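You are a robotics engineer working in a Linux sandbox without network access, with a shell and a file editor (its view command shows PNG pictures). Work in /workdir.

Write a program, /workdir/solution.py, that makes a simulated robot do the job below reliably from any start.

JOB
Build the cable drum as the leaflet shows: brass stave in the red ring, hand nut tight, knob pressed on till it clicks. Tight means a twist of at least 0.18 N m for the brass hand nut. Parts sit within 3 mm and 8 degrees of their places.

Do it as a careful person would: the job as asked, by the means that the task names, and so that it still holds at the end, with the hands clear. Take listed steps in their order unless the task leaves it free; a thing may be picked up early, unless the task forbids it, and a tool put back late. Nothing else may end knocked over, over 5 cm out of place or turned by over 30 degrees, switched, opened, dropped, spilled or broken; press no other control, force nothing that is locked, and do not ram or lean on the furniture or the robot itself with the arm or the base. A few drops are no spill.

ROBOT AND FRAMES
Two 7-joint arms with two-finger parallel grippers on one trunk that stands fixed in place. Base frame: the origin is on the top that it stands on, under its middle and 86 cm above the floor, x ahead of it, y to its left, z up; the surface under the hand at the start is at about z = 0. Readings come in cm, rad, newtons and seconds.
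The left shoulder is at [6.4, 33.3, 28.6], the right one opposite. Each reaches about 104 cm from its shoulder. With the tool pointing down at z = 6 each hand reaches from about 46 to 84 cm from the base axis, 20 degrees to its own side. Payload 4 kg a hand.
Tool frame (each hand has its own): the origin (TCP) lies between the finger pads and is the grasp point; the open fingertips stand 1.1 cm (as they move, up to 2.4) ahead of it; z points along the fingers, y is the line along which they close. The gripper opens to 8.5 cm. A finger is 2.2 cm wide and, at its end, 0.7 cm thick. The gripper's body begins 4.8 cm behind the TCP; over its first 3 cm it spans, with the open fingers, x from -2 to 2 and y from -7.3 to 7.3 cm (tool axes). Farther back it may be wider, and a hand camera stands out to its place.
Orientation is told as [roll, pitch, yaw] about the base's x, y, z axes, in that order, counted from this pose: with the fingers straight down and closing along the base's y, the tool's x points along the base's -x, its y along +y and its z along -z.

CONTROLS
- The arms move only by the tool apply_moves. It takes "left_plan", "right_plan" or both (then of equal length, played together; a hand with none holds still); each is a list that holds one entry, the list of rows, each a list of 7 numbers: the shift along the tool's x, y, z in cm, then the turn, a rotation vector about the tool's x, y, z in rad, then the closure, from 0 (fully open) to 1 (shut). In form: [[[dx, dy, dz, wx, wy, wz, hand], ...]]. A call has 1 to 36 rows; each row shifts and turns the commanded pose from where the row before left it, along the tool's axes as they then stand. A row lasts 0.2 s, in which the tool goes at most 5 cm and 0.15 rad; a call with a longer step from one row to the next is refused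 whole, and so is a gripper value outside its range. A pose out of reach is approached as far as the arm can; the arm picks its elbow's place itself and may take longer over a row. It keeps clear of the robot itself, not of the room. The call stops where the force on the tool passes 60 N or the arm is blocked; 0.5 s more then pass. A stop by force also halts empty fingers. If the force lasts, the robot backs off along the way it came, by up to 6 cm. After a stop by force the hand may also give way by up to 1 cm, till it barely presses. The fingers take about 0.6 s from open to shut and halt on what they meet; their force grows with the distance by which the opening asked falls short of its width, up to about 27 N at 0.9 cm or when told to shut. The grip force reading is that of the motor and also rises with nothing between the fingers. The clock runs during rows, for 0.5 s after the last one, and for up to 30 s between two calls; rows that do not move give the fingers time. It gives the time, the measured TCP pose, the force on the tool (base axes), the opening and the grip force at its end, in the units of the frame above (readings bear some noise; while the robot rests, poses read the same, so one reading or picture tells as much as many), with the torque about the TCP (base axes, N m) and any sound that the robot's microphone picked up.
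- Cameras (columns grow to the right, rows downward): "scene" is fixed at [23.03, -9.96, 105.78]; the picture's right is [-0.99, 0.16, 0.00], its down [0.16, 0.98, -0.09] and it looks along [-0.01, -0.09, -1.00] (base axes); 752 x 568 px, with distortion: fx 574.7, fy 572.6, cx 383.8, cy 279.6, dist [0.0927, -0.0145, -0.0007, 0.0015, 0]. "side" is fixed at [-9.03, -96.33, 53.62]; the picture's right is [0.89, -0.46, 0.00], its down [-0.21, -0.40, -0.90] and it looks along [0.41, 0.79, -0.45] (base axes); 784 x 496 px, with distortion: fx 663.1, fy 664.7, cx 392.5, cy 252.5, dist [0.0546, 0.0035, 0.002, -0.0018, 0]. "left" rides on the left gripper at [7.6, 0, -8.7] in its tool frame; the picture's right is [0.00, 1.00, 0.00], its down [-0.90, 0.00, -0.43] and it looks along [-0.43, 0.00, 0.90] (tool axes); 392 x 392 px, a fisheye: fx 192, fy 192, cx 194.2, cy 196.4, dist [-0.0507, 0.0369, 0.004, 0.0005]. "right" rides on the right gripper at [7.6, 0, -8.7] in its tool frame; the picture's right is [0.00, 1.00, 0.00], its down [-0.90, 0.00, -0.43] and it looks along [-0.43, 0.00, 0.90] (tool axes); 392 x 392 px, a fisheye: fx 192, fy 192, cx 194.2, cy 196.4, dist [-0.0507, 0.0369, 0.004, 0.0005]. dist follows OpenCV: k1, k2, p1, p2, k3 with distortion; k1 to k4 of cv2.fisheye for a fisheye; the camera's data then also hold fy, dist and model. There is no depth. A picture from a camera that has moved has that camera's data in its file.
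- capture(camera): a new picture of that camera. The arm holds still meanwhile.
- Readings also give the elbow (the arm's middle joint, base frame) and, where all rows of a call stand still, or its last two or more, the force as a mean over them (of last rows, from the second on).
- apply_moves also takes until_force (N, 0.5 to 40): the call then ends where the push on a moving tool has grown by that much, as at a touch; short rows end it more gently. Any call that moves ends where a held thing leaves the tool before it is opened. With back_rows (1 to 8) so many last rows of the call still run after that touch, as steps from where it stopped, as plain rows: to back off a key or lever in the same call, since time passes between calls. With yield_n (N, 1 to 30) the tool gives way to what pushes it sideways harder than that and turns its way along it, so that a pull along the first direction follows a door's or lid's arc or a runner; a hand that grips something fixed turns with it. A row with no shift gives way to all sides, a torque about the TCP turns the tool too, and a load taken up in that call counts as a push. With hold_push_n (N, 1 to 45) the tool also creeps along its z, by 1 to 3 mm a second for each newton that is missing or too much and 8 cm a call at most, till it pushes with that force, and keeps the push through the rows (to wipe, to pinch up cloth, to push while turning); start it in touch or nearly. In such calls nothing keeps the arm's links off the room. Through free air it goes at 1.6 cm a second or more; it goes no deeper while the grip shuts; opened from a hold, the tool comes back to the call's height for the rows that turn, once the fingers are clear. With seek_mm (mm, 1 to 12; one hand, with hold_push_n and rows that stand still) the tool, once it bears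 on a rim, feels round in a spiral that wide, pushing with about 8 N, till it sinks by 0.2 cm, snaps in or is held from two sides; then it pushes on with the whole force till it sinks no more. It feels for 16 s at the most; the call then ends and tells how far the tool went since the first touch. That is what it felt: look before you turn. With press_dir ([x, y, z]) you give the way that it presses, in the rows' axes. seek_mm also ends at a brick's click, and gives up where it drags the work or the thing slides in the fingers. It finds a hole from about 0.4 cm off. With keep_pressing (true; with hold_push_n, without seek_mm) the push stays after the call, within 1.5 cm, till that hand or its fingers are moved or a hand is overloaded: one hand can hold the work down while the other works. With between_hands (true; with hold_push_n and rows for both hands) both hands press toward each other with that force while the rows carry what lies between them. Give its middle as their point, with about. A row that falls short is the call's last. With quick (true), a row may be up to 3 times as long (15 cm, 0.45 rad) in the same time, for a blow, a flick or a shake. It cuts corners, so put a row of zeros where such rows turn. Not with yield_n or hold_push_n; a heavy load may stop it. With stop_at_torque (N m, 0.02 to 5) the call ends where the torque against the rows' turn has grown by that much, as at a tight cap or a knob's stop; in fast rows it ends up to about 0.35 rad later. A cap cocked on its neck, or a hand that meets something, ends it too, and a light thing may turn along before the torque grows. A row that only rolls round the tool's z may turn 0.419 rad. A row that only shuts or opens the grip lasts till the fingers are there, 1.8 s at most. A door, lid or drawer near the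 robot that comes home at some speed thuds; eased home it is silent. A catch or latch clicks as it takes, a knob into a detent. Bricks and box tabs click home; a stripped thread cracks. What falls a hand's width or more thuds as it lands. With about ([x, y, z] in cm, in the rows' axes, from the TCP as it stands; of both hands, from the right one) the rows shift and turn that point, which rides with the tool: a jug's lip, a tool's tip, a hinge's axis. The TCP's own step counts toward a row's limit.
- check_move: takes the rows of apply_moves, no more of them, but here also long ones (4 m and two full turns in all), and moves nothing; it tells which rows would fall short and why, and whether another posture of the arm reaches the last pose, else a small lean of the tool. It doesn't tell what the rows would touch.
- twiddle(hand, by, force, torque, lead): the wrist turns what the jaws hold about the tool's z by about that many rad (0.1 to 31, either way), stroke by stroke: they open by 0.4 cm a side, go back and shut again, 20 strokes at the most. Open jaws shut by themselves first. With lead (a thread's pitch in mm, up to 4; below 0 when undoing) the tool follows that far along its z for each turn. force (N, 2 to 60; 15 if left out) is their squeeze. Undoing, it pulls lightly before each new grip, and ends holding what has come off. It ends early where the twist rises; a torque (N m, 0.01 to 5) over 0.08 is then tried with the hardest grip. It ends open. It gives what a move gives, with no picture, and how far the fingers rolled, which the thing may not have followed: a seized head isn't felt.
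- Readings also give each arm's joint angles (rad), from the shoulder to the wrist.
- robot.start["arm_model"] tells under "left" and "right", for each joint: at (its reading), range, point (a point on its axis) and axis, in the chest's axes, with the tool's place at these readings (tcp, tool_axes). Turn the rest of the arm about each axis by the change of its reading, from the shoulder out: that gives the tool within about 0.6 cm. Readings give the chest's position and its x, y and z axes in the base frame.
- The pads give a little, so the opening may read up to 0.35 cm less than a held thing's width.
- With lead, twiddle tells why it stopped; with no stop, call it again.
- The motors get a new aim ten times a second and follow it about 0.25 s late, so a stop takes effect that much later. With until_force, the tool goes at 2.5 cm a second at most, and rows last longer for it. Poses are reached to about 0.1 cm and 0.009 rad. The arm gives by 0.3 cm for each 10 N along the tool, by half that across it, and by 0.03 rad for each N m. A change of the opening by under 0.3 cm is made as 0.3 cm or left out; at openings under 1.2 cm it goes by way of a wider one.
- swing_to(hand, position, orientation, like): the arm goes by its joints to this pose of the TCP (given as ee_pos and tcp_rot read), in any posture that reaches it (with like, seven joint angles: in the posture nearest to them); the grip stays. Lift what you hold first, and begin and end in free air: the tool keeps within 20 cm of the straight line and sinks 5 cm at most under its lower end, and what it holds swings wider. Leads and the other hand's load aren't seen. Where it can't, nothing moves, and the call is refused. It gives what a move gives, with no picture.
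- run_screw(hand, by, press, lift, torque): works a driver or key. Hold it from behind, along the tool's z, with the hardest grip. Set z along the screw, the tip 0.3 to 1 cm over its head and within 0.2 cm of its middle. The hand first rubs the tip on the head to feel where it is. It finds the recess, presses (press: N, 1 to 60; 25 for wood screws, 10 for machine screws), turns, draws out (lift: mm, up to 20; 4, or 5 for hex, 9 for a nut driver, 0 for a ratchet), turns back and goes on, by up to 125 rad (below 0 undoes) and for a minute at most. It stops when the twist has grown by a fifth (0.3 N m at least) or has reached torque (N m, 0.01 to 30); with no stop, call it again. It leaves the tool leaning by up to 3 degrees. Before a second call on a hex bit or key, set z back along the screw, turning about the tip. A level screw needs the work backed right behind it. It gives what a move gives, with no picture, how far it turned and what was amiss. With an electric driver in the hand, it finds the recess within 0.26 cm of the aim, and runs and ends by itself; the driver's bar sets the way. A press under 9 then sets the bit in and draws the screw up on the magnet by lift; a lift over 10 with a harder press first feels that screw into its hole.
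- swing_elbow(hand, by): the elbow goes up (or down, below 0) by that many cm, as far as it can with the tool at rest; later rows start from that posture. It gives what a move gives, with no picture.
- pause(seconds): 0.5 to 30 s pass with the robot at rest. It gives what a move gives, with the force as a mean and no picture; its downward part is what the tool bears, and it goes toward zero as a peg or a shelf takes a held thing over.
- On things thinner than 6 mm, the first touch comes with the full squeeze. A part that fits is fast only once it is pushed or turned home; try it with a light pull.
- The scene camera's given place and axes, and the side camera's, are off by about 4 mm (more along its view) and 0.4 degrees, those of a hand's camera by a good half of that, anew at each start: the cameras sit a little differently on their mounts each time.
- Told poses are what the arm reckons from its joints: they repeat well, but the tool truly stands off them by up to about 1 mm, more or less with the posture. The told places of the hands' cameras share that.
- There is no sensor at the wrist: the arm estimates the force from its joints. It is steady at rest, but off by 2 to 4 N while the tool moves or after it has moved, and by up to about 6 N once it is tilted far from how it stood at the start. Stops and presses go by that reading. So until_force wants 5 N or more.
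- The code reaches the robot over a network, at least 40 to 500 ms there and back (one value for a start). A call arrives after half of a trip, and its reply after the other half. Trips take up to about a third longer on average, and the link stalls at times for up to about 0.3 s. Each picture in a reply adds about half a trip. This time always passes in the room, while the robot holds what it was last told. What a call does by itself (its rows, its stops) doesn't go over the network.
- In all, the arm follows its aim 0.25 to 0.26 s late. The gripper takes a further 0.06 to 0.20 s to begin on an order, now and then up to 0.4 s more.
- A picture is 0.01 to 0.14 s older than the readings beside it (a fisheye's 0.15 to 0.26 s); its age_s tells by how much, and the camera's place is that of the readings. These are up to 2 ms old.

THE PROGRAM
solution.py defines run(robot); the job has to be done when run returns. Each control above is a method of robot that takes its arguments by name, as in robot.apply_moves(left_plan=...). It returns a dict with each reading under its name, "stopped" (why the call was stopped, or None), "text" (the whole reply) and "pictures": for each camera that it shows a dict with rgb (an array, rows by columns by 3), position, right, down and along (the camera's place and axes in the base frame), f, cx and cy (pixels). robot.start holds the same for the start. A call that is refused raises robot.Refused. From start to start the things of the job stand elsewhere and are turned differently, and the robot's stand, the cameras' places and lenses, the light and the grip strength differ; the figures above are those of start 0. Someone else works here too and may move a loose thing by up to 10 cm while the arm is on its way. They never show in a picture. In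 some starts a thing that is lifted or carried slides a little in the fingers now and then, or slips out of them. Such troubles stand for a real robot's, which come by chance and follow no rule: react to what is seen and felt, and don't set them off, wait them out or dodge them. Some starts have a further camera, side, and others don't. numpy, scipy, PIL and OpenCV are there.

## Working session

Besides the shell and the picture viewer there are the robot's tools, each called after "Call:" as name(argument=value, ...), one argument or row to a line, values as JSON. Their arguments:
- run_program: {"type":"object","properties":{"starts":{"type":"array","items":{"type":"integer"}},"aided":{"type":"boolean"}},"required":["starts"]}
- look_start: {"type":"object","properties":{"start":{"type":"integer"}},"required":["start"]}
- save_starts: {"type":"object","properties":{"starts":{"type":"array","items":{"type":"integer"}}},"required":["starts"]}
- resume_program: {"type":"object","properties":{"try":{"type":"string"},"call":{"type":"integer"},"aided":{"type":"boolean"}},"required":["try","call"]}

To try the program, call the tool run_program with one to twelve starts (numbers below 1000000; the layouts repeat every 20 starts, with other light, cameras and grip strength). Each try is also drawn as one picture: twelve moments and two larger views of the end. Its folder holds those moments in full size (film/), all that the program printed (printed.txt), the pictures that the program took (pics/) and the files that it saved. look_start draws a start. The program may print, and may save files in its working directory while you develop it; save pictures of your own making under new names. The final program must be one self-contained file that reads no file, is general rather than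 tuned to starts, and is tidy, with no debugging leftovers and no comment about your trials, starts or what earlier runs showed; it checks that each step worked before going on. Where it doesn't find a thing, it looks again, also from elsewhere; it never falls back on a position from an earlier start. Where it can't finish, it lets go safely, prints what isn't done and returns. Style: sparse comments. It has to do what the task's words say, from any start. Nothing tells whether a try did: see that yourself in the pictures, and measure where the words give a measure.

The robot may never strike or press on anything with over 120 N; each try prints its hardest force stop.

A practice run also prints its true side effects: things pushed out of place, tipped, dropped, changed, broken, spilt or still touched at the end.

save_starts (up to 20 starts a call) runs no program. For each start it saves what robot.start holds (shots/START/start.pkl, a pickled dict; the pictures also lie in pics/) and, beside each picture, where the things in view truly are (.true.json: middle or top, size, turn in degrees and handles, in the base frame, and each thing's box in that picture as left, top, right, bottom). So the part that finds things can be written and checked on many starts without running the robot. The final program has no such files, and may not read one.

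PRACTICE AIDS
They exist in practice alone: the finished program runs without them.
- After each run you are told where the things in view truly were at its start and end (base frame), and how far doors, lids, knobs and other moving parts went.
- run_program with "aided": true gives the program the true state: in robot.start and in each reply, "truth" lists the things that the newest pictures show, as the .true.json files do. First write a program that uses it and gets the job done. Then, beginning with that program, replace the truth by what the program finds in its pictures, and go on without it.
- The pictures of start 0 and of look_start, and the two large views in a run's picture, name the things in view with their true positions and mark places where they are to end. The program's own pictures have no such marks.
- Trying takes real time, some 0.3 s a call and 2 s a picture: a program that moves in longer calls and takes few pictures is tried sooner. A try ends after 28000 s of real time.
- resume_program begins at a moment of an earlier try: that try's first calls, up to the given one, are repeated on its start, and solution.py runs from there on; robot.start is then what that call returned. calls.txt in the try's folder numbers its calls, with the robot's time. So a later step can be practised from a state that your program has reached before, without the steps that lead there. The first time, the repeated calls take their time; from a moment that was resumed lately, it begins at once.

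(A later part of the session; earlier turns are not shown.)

```bash
cd /workdir; cat src/90_job*; cat w/dev.py w/drop.py w/build.py
```

```text
# ---------------------------------------------------------------- the job

ATTEMPTS = 12
NUDGES = sorted(itertools.product((0, 1, -1, 2, -2, 3, -3), (0, 1, -1, 2, -2), (0, 1, -1, 2, -2)),  # across, along, about
                key=lambda nudge: np.square(nudge) @ (1, 1.5, 0.8))
LEAD_MM, TWIST_AIM, TWIST_TIGHT, TWIST_LOOSE = 1.25, 0.36, 0.27, 0.12


class Job(Bench):
    def __init__(self, robot):
        super().__init__(robot)
        self.failed, self.lost, self.retreat = [], None, None

    def switch_to(self, hand):
        if hand is not self.hand:
            self.park(self.hand)
            self.hand = hand
            if hand is not self.worker:
                with suppress(Unreachable):
                    self.calibrate(self.looks_at(self.base.pose[:3, 3] + EZ, 3))

    def around_part(self, part, hand=None):
        """What a hand has to keep clear of in taking the part. An idle hand counts on the other making way."""
        hand = hand or self.hand
        things = self.obstacles() if hand is self.hand else self.known() + self.room
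        return [thing for thing in things if thing is not part]

    def close_in(self, part, plan):
        """Comes down over a loose part as planned, and gives it as it is seen from there."""
        hand, tool = self.hand, plan.grip.poses[plan.turn]
        hand.open_to(plan.grip.opening)
        self.go_to_first(hand, [plan.posture])
        shots = [self.look()]
        if self.drum_is_gone(shots[0]):
            if self.find_drum() > 0.5:
                raise Trouble('the drum has been moved')
            self.go_to_first(hand, [plan.posture])
        self.loose.remove(part)
        self.lost = part = Thing(part.body, plan.pose)
        self.retreat = (plan.pose @ tool)[:3, 3] + plan.way
        for last in (False, True):
            if last:
                hand.ease(shifted(part.pose @ tool, plan.way[2]))
                shots.append(self.look())
            part = self.sight_part(part, shots)
            if last and part.body is SPROCKET and not hexagon_agrees(part.pose, shots[-1]):
                part = Thing(SPROCKET, part.pose @ spin(np.pi / 6))
            if apart(part.pose @ tool, plan.pose @ tool)[0] > 0.5 or apart(part.pose, plan.pose)[1] > 0.2:
                self.loose.insert(0, part)
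                self.lost = None
                raise Trouble(f'the {part.body.name} does not lie as was thought')
        return part

    def take(self, part, plan):
        """Takes a loose part as planned and lifts it."""
        hand, grip = self.hand, plan.grip
        part = self.close_in(part, plan)
        goal = part.pose @ grip.poses[plan.turn]
        self.failed.append(goal)
        hand.ease(shifted(goal, plan.way[1]))
        hand.glide(goal, pace=0.5, until_force=TOUCH)
        if apart(hand.pose, goal)[0] > 0.45:
            raise Trouble(f'the fingers do not get round the {part.body.name}')
        hand.open_to(0)
        if not -0.3 < hand.gap - grip.width < 0.18:
            hand.open_to(grip.opening)
            raise Trouble(f'the fingers did not close well on the {part.body.name}')
        held = inverse(hand.pose) @ part.pose
        held[1, 3] = (inverse(goal) @ part.pose)[1, 3]
        hand.load, self.lost = Thing(part.body, held), None
        self.failed.pop()
        self.back_off()

    def back_off(self):
        """Leaves by the way that the hand came down."""
        hand, way, self.retreat = self.hand, self.retreat, None
        height = hand.pose[2, 3]
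        if way is not None and height < way[-1, 2] - 0.3:
            ahead = way[way[:, 2] > height + 0.3] - [np.interp(height, way[:, 2], line) for line in way.T]
            stopped = hand.glide(*(shifted(hand.pose, shift) for shift in ahead[[0, -1]]), pace=1.5)
            if stopped:
                raise Trouble(f'the hand was stopped on its way up: {stopped}')

    def let_go(self):
        """Opens a little and leaves. The part counts as lost till it has been seen again."""
        hand = self.hand
        self.lost, hand.load = hand.held, None
        hand.open_to(hand.gap + 0.9)
        self.back_off()

    def lay_down(self):
        """Lays the load on a free place, if possible so that it can go to its seat from there."""
        hand, load = self.hand, self.hand.load
        options = list(layings(hand, self.obstacles(), self.free_spots(load.body), hand.pose, load, hand.gap))
        handy = (option for option in options if plan_to_seat(
            self.worker, self.known() + self.room, self.base, step_for(load.body), Thing(load.body, option[0] @ load.pose), []))
        for tool, way, posture in itertools.chain(handy, options):
            with suppress(Unreachable):
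                self.go_to_first(hand, [posture])
                self.retreat = tool[:3, 3] + way
                hand.glide(shifted(tool, way[1]), raised(tool, -0.5), pace=0.5, until_force=TOUCH)
                return self.let_go()
        raise Impasse(f'there is no place to lay the {hand.load.body.name} down')

    def make_room(self, part):
        """Moves the part, or else one of its neighbours, to a free place."""
        gaps = {other: other.distance(carry(part.pose, part.body.hull)).min() for other in self.loose}
        for thing in [part] + sorted((other for other in gaps if other is not part and gaps[other] < 6), key=gaps.get)[:3]:
            spots = self.free_spots(thing.body)
            for hand in (self.worker, self.other(self.worker)):
                plan = plan_to_move(hand, self.around_part(thing, hand), self.base, thing, spots, self.failed)
                if plan and hand is not self.hand:
                    self.switch_to(hand)
                    plan = plan_to_move(hand, self.around_part(thing), self.base, thing, spots, self.failed)
                if plan:
                    self.take(thing, plan)
                    return self.lay_down()
        raise Impasse(f'neither hand can take the {part.body.name}')

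    def fetch(self, step):
        """Takes the step's part. Where that needs room first, makes room and leaves the hand empty."""
        self.switch_to(self.worker)
        parts, plans = [part for part in self.loose if part.body is step.body], []
        for part in parts:
            plan = plan_to_seat(self.hand, self.around_part(part), self.base, step, part, self.failed)
            if plan:
                plans.append((plan, part))
            if plan and (plan.cost < 3 or tilt(part.pose) > 0.1):
                return self.take(part, plan)
            if not plan and self.base.distance(part.middle) < 2:
                return self.make_room(part)
        if plans:
            return self.take(*min(plans, key=lambda pair: pair[0].cost)[::-1])
        return self.make_room(parts[0])

    def aim(self):
        """Corrects the load's place and the drum's from one picture. False if it does not show the drum."""
        shot = self.look()
        self.sight_load(shot)
        return self.sight_drum(shot, [self.hand.held])

    def hover_over(self, step):
        """Brings the load above its seat. Gives the seat, turned as the hand can best reach it."""
        hand, seats, searched = self.hand, step.seat @ SPINS[::TURNS // step.folds], False
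        for _ in range(4):
            before = self.base.pose @ inverse(hand.load.pose)
            options = seatings(hand, self.obstacles(), self.base, step, self.base.pose @ seats @ inverse(hand.load.pose), hand.gap)
            _, index, _ = options[self.go_to_first(hand, [posture for _, _, posture in options])]
            if not self.aim() and not searched:
                searched = True
                self.find_drum()
            elif np.less(apart(before, self.base.pose @ inverse(hand.load.pose)), (0.5, 0.1)).all():
                return seats[index]
        raise Trouble(f'the {step.body.name} cannot be lined up')

    def seat(self, step):
        """Lowers the load onto its guide and down to its seat. Where it is blocked, feels about for the way on."""
        hand, seat, height = self.hand, self.hover_over(step), step.mouth
        along = unit(hand.pose[:3, 1] * (1, 1, 0))
        across = np.cross(EZ, along)

        def tool_at(rise, nudge=(0, 0, 0)):
            pose = self.base.pose @ seat @ spin(nudge[2] * step.play) @ inverse(hand.load.pose)
            return shifted(pose, 0.1 * (nudge[0] * across + nudge[1] * along) + rise * EZ)

        self.retreat = np.array([tool_at(rise)[:3, 3] for rise in (0, step.hover)])
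        least, nudges = np.inf, NUDGES[:1]
        while nudges:
            nudge = nudges.pop(0)
            hand.ease(tool_at(height + 0.7))
            self.aim()
            hand.glide(tool_at(height + 0.3, nudge), pace=0.2, until_force=TOUCH)
            hand.glide(tool_at(-0.5, nudge), pace=0.3, until_force=TOUCH - 1)
            if not hand.holds:
                raise Trouble(f'the {step.body.name} slipped')
            height = hand.held.pose[2, 3] - seat[2, 3]
            if height < step.catch:
                return self.let_go()
            if height < least - 0.6:
                keyed = step.play and height < step.catch + 0.9
                least, nudges = height, [nudge for nudge in NUDGES if keyed or not nudge[2]][:20]
        raise Trouble(f'the {step.body.name} does not go on')

    def on_its_seat(self, step):
        """Looks whether the part sits where it should. If it is stuck higher on its guide, it counts as loose again."""
        body, yaw = step.body, heading(inverse(self.base.pose) @ self.lost.pose)
        shots, enough = [self.look()], 0.42 if body in (FLANGE, SPROCKET) else 0.3
        while True:
            self.sight_drum(shots[-1], [Thing(body, self.base.pose @ step.seat @ spin(yaw))])
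            seat = raised(self.base.pose @ step.seat @ spin(yaw), step.early)
            sags = [seat @ frame(rot=turn(EY * angle)) for angle in ((0, 0.12, 0.24) if body is CRANK else (0,))]
            home = best_on_guide(body, sags, shots, self.base)
            rises = np.outer(np.arange(0.6, step.mouth + 0.7, 0.1), EZ)
            higher = best_on_guide(body, [slide(body, seat, shots, rises, [self.base])[0]], shots, self.base)
            stuck = higher[0].pose[2, 3] > seat[2, 3] + 0.5 and higher[1] > max(home[1] + 0.06, 0.3)
            if home[1] > enough + 0.06 * (len(shots) == 1) and not stuck:
                self.lost = None
                self.base = Thing(self.base.body.joined(body, step.seat[:3, 3]), self.base.pose)
                return True
            if len(shots) > 1:
                break
            shots += self.looks_at(seat[:3, 3], 2)
        if stuck:
            self.lost = None
            self.loose.insert(0, higher[0])
        return False

    def recover(self):
        """Gets the hand clear and empty after a mishap."""
        hand = self.hand
        if hand.load:
            self.link.call('pause', seconds=1.0)
        if hand.load and not hand.holds:
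            self.lost, hand.load = hand.held, None
        self.back_off()
        if hand.load:
            self.lay_down()

    def install(self, step):
        """Fetches and seats the step's part, again and again if need be, till it is seen on its seat."""
        self.failed, self.link.sounds, reason = [], '', f'the {step.body.name} does not stay on its seat'
        for _ in range(ATTEMPTS):
            try:
                self.recover()
                if self.lost and self.lost.body is step.body:
                    over_seat = np.hypot(*local(self.base.pose @ step.seat, self.lost.pose[:3, 3])[:2]) < 1.5
                    if over_seat and self.on_its_seat(step):
                        return
                if self.lost:
                    self.loose.insert(0, self.search(self.lost.body, self.lost.middle))
                    self.lost = None
                self.fetch(step)
                if self.hand.load:
                    self.seat(step)
            except Impasse:
                raise
            except Trouble as trouble:
                reason = str(trouble)
        raise Impasse(reason)

    def upright_over(self, point, gap):
        """Goes above a point of the drum, free to roll clockwise. Gives the pose with the fingertips at that point."""
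        hand, balls, rolls = self.hand, sweep_balls(gap), np.linspace(0, 2.5, 6)
        sign = np.sign(hand.arm.axes[6] @ hand.arm.home_tool[:3, 2])
        hand.open_to(gap)
        for searched in (False, True):
            things = self.obstacles()
            goals = frame(carry(self.base.pose, point)) @ SPINS @ frame(EZ * tip_depth(gap), TOOL_DOWN)
            tight = np.min([hand_clearance(things[:-1], goals @ spin(roll), balls) for roll in rolls], 0) < 0.5
            options = sorted(hand.options(things, shifted(goals, 4.5 * EZ), 10.0 * tight, balls, 0.5),
                             key=lambda option: option[0] + abs(option[2][6] + sign * rolls.mean()))
            self.go_to_first(hand, [posture for _, _, posture in options])
            if self.sight_drum(self.look()) or searched:
                break
            self.find_drum()
        return frame(carry(self.base.pose, point) + EZ * tip_depth(gap), swing(hand.pose[:3, 2], -EZ) @ hand.pose[:3, :3])

    def touch_top(self, step):
        """Rests the shut fingers on the step's part. Gives how far it stands above its seat."""
        level = self.upright_over(step.seat[:3, 3] + EZ * step.body.height, 0.0)
        self.hand.ease(raised(level, step.catch + 0.4))
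        self.hand.glide(raised(level, -0.6), pace=0.2, until_force=TOUCH - 2)
        return self.hand.pose[2, 3] - level[2, 3]

    def nip_up(self, opening):
        """Turns the nut on in small steps while pressing the drum to the bench. Gives the twist that it bore twice."""
        hand, twists = self.hand, []
        for push in (12, 12, 14, 16):
            free, most = hand.twist, 0.0
            hand.open_to(0)
            for _ in range(10):
                hand.follow([hand.pose @ spin(0.05)] * 3, hold_push_n=push, keep_pressing=True)
                grown = hand.twist - free
                if grown > TWIST_AIM or TWIST_TIGHT < grown < most:
                    break
                most = max(most, grown)
            held = hand.twist
            hand.open_to(opening)
            twists.append(held - hand.twist)
            if len(twists) > 1 and (min(twists[-2:]) >= TWIST_TIGHT or max(twists) < TWIST_LOOSE):
                break
        return min(twists[-2:])

    def tighten(self, step):
        """Runs the nut down its thread and nips it up."""
        hand, opening, down, twist = self.hand, step.width + 1.2, False, 0.0
        for _ in range(12):
            hand.ease(self.upright_over(step.seat[:3, 3] + 0.5 * EZ, opening))
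            if down:
                twist = self.nip_up(opening)
                down = twist > TWIST_LOOSE
            else:
                down = self.link.call('twiddle', hand=hand.side, by=31.0, lead=LEAD_MM, torque=0.08)
            hand.glide(raised(hand.pose, 4.5))
            if twist >= TWIST_TIGHT:
                break
        else:
            raise Impasse('the hand nut does not come tight')
        rise = self.touch_top(step)
        hand.glide(raised(hand.pose, 4.5))
        if rise > 0.3:
            raise Impasse('the hand nut binds above its seat')
        self.sight_crank()

    def sight_crank(self):
        """Turns the drum's frame with the crank, which has play on its hexagon till the nut clamps it."""
        crank = self.base.pose @ step_for(CRANK).seat
        shots, nut = self.looks_at(carry(crank, EX * CRANK_THROW / 2), 2), [Thing(NUT, self.base.pose @ step_for(NUT).seat)]
        guesses = [slide(CRANK, crank @ spin(a), shots, window(0.3, 0.15), nut) for a in np.linspace(-0.3, 0.3, 21)]
        found = fit(CRANK, max(guesses, key=lambda guess: guess[1])[0], shots, FLAT, others=nut)
        if found.support > DRUM_SEEN:
            self.base = Thing(self.base.body, found.pose @ inverse(step_for(CRANK).seat))

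    def press_on(self, step):
        hand = self.hand

        def clicked():
            return 'snap' in self.link.sounds or 'click' in self.link.sounds

        self.touch_top(step)
        for force in (15, 25, 35, 45):
            if not clicked():
                hand.follow([hand.pose] * 6, hold_push_n=force)
        if not clicked():
            hand.glide(raised(hand.pose, -1.6), pace=0.1)
        hand.glide(raised(hand.pose, 4.5))
        if not clicked():
            raise Impasse('the knob does not click')

    def withdraw(self):
        """Leaves the hand empty and clear of the work."""
        hand = self.hand
        with suppress(Trouble):
            self.recover()
        with suppress(Trouble):
            if hand.load:
                self.retreat = hand.pose[:3, 3] - np.outer((30, 0), EZ)
                hand.glide(raised(hand.pose, -30), until_force=TOUCH)
                self.let_go()
            hand.ease(raised(hand.pose, 6))


def run(robot):
    job, undone = Job(robot), list(STEPS)
    try:
        job.take_stock()
        for step in STEPS:
            job.install(step)
            if step.body is NUT:
                job.tighten(step)
            if step.body is KNOB:
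                job.press_on(step)
            undone.remove(step)
    except Trouble as trouble:
        print(f'Stopped: {trouble}. Not done: ' + ', '.join(step.body.name for step in undone) + '.')
    job.withdraw()
import pickle as _pickle, time as _time, traceback as _tb
np.set_printoptions(precision=2,suppress=True,linewidth=200)
_NAMES={'flanged drum shaft':BASE,'brass stave':BRASS_STAVE,'silver stave':SILVER_STAVE,'long sleeve':SLEEVE,'top flange':FLANGE,'red ball bearing':BEARING,'blue collar':COLLAR,'drum sprocket':SPROCKET,'orange crank arm':CRANK,'thick washer':WASHER,'brass hand nut':NUT,'black crank knob':KNOB}
class _D: R=None; lines=[]; marks=[]; job=None; brief=[]; fails=[]; fits=[]; quiet=False
def _say(*a,brief=False):
    line=f'[{len(_D.R.log)}] '+' '.join(str(x) for x in a); _D.lines.append(line)
    if brief: _D.brief.append(line[:130])
class Recorder:
    def __init__(s,robot):
        s._r=robot; s.start=robot.start; s.Refused=robot.Refused; s.log=[]; s.t0=_time.time(); s.spent=0; s.truth=robot.start.get('truth'); s.seen={}
    def __getattr__(s,name):
        def f(**kw):
            t=_time.time()
            try: o=getattr(s._r,name)(**kw)
            except s.Refused as ex:
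                s.log.append((name,kw,str(ex))); _say('REFUSED',name,str(ex)[:200],brief=True); raise
            s.spent+=_time.time()-t; s.log.append((name,kw,o))
            if o.get('heard'): _say('heard',o['heard'])
            if o.get('stopped') and 'as much as was asked' not in o['stopped']: _say('stopped',o['stopped'][:100])
            if o.get('truth'):
                s.truth=o['truth']
                for x in s.truth:
                    if x['name']=='silver stave': continue
                    old=s.seen.get(x['name']); s.seen[x['name']]=x; J=_D.job
                    if old and J and np.linalg.norm(np.subtract(old['centre'],x['centre']))>.45 and not any(t is not None and t.body is _NAMES.get(x['name']) for t in (J.hand.load,J.lost)):
                        _say('MOVED',x['name'],old['centre'],'->',x['centre'],x['tilt'],'tcp',J.hand.pose[:3,3])
            return o
        return f
def _vs(thing):
    T=[t for t in _D.R.truth or [] if _NAMES.get(t['name']) and _NAMES[t['name']].name==thing.body.name]
    if not T: return ''
    body=_NAMES[T[0]['name']]; mid=carry(thing.pose,body.middle); t=min(T,key=lambda t:np.linalg.norm(mid-t['centre']))
    tl=np.degrees(tilt(thing.pose)); tt=t['tilt']
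    if body in TWO_ENDED: tl,tt=min(tl,180-tl),min(tt,180-tt)
    y=f" dyaw {wrap(np.degrees(heading(thing.pose))-t['yaw'],60 if body in(SPROCKET,FLANGE) else 360):.1f}" if body in(BASE,CRANK,SPROCKET,FLANGE) else ''
    return f"| err {mid-t['centre']} tilt {tl:.1f}/{tt}{y}"
def _mark(tag,*things):
    J=_D.job; _D.marks.append((tag,len(_D.R.log)-1,J.hand.mount.pose.copy(),[(t.body.name,t.pose.copy()) for t in things],len(J.base.body.solids)))
def _wrap(cls,name,before=None,after=None):
    old=getattr(cls,name)
    def new(s,*a,**k):
        c=before(s,*a,**k) if before else None
        r=old(s,*a,**k)
        if after: after(s,r,c,*a,**k)
        return r
    setattr(cls,name,new)
_fit=fit
def fit(*a,**k):
    f=_fit(*a,**k); _D.fits=_D.fits[-8:]+[f]; return f
_merit=merit
def merit(*a):
    _D.merit=_merit(*a); return _D.merit
_ti=Trouble.__init__
def _tinit(s,m):
    _ti(s,m)
    if 'no clear way' not in m: _say('TROUBLE',m,f'(merit {getattr(_D,"merit",0):.2f} gap {_D.job.hand.gap})',brief=True)
Trouble.__init__=_tinit
def _b(s,robot): _D.job=s
_wrap(Job,'__init__',_b)
def _a(s,r,c):
    for t in s.loose: _mark('stock',t)
    _say('stock done; hand',s.hand.side,'mount',(inverse(HAND_CAMERA)@s.hand.mount.pose)[:3,3],'t',s.link.readings['time'])
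_wrap(Bench,'take_stock',None,_a)
def _b(s,part,plan):
    g=plan.grip.poses[plan.turn]
    _say('TAKE',part.body.name,part.middle,f'tilt {np.degrees(tilt(part.pose)):.0f} cost {plan.cost:.1f} lean {np.degrees(np.arctan2(g[2,0],-g[2,2])):.0f} w {plan.grip.width:.1f}/{plan.grip.opening:.1f}',s.hand.side,'t',s.link.readings['time'])
_wrap(Job,'take',_b,lambda s,r,c,*a:_say(' held gap',s.hand.gap))
def _a(s,r,c,part,shots): _mark('part',r); _say(' part d',r.middle-part.middle,f'merit {_D.merit:.2f} sup {r.support:.2f}',_vs(r))
_wrap(Bench,'sight_part',None,_a)
def _a(s,r,c,shot):
    h=s.hand.held; _mark('load',h,Thing(h.body,s.hand.pose@c),s.base); d=(s.hand.load.pose@inverse(c)); m=h.body.middle
    _say(' load d',carry(s.hand.load.pose,m)-carry(c,m),np.degrees(turn_vector(d[:3,:3])).round(1),'sup %.2f'%_D.fits[-1].support,_vs(h))
_wrap(Bench,'sight_load',lambda s,shot:s.hand.load.pose.copy(),_a)
def _a(s,r,c,*a,**k): _mark('drum',s.base); _say(' drum d',(s.base.pose-c)[:2,3],f'{np.degrees(wrap(heading(s.base.pose)-heading(c))):.1f} sup {_D.fits[-1].support:.2f}','' if r else 'NOT SEEN',_vs(Thing(BASE,s.base.pose)),brief=not r)
_wrap(Bench,'sight_drum',lambda s,*a,**k:s.base.pose.copy(),_a)
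_wrap(Bench,'drum_is_gone',None,lambda s,r,c,shot:r and _say('DRUM GONE %.2f'%_D.fits[-1].support,_vs(Thing(BASE,s.base.pose)),brief=True))
def _a(s,r,c): _mark('drum',s.base); _say('DRUM FOUND moved %.2f'%r,_vs(Thing(BASE,s.base.pose)),brief=True)
_wrap(Bench,'find_drum',None,_a)
def _a(s,r,c): _mark('drum',s.base); _say(' crank d',(s.base.pose-c)[:2,3],f'{np.degrees(wrap(heading(s.base.pose)-heading(c))):.1f} sup {_D.fits[-1].support:.2f}',_vs(Thing(CRANK,s.base.pose@step_for(CRANK).seat)))
_wrap(Job,'sight_crank',lambda s:s.base.pose.copy(),_a)
_wrap(Job,'nip_up',None,lambda s,r,c,*a:_say('NIP %.2f'%r,'q7 %.2f'%s.hand.posture[6],brief=True))
_wrap(Job,'touch_top',None,lambda s,r,c,step:_say('TOP',step.body.name,'%.2f'%r,brief=True))
def _a(s,r,c,*goals,**k):
    if k.get('until_force')==TOUCH-1 and s.load:
        J=_D.job; p=inverse(J.base.pose)@s.pose@s.load.pose; _say(' down to',p[:3,3]-_D.step.seat[:3,3],'F',s.reading('wrist_force'),'' if r else 'NO STOP')
_wrap(Hand,'glide',None,_a)
def _a(s,r,c,poses,**k):
    if 'hold_push_n' in k: _say(' push',k['hold_push_n'],r and r[:60],'q7 %.2f'%s.posture[6],'z %.2f'%s.pose[2,3],'F',s.reading('wrist_force'),'T',s.reading('torque'),'gap',s.gap)
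_wrap(Hand,'follow',None,_a)
def _a(s,r,c,control,**k):
    if control=='twiddle': _say(' twiddle',s.readings['text'][:200].replace('\n',' '),'z %.2f'%_D.job.hand.pose[2,3])
_wrap(Link,'call',None,_a)
_bog=best_on_guide
def best_on_guide(*a):
    r=_bog(*a); _D.bog=_D.bog[-1:]+[r]; return r
_D.bog=[]
def _b(s,step): _D.step=step
_wrap(Job,'install',_b)
def _a(s,r,c,step):
    (f,m),(g,n)=_D.bog; _mark('seated',f); _say(' seated',step.body.name,r,'dz %.2f merit %.2f; higher dz %.2f merit %.2f'%(f.pose[2,3]-step.seat[2,3],m,g.pose[2,3]-step.seat[2,3],n),_vs(f),brief=not r)
_wrap(Job,'on_its_seat',None,_a)
def _a(s,r,c,body,near): _mark('found',r); _say('FOUND',body.name,r.middle,'from',near,_vs(r),brief=True)
_wrap(Bench,'search',None,_a)
_fp=find_part
def find_part(body,patch,others,hints=()):
    f,w=_fp(body,patch,others,hints); _say(' find',body.name,'%.2f'%w,f and f.middle,f and _vs(f),len(patch.shots)); return f,w
_wrap(Job,'make_room',lambda s,part:_say('MAKE ROOM',part.body.name,brief=True))
_run=run
def run(robot):
    R=_D.R=Recorder(robot)
    try: _run(R)
    except Exception: _say(_tb.format_exc()); print(_tb.format_exc()[-700:])
    finally:
        if not _D.quiet:
            _pickle.dump((R.start,R.log),open('rec.pkl','wb')); _pickle.dump(_D.marks,open('marks.pkl','wb'))
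            open('dev.txt','w').write('\n'.join(_D.lines)+'\n')
            _D.fails and print('\n'.join(_D.fails))
            print(len(_D.brief),'notes;',' '.join(x.split('] ')[1][:24] for x in _D.brief if x.split('] ')[1][:3] in('NIP','TOP')))
            print('calls',len(R.log),'sim',_D.job.link.readings['time'],'real %.0f robot %.0f'%(_time.time()-R.t0,R.spent))

# practice only: drops parts on purpose, and goes on after an impasse
class _X: rng=None; rows=None; tried=set(); p=0.5
def _drop(s):
    _X.rows=None; h=s.held; _say('DROP',h.body.name,h.middle,brief=True)
    _follow(s,[s.pose]); s.closure=float(np.clip(1-(s.gap+1.2)/OPEN,0,1)); _follow(s,[s.pose]*2); s.closure=1.0; _follow(s,[s.pose])
    return 'injected slip'
_follow,_swing=Hand.follow,Hand.swing
def _f(s,poses,**k):
    if _X.rows is not None and s.load:
        if k: _X.rows=None
        elif len(poses)>=_X.rows: return _follow(s,poses[:_X.rows]) or _drop(s)
        else: _X.rows-=len(poses)
    return _follow(s,poses,**k)
def _s(s,*a):
    r=_swing(s,*a)
    if _X.rows is not None and s.load:
        _X.rows-=8
        if _X.rows<=0: return r or _drop(s)
    return r
Hand.follow,Hand.swing=_f,_s
def _b(s,part,plan):
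    _X.rows=None
    if _D.step not in _X.tried and _X.rng.random()<_X.p: _X.rows=int(_X.rng.integers(2,8) if _X.rng.random()<.55 else _X.rng.integers(8,22))
    _X.tried.add(_D.step)
_wrap(Job,'take',_b)
_install=Job.install
def _i(s,step):
    _X.rng=_X.rng or np.random.default_rng(int(s.link.robot.start['pictures']['scene']['rgb'].sum()))
    try: _install(s,step)
    except Impasse as e:
        _D.fails.append(f'[{len(_D.R.log)}] IMPASSE {e}')
        if step.body in (NUT,KNOB) or s.hand.load or 'drum' in str(e): raise
        s.lost=None
Job.install=_i
Job.tighten=Job.press_on=lambda s,step:None
import glob,sys
src=''.join(open(f).read() for f in sorted(glob.glob('/workdir/src/*.py')))
open('/workdir/w/sol.py','w').write(src)
if len(sys.argv)>1:
    extra=''.join(open(f).read() for f in sys.argv[1:] if f!='final')
    open('/workdir/solution.py','w').write(src+('\n\n'+extra if extra else ''))
```

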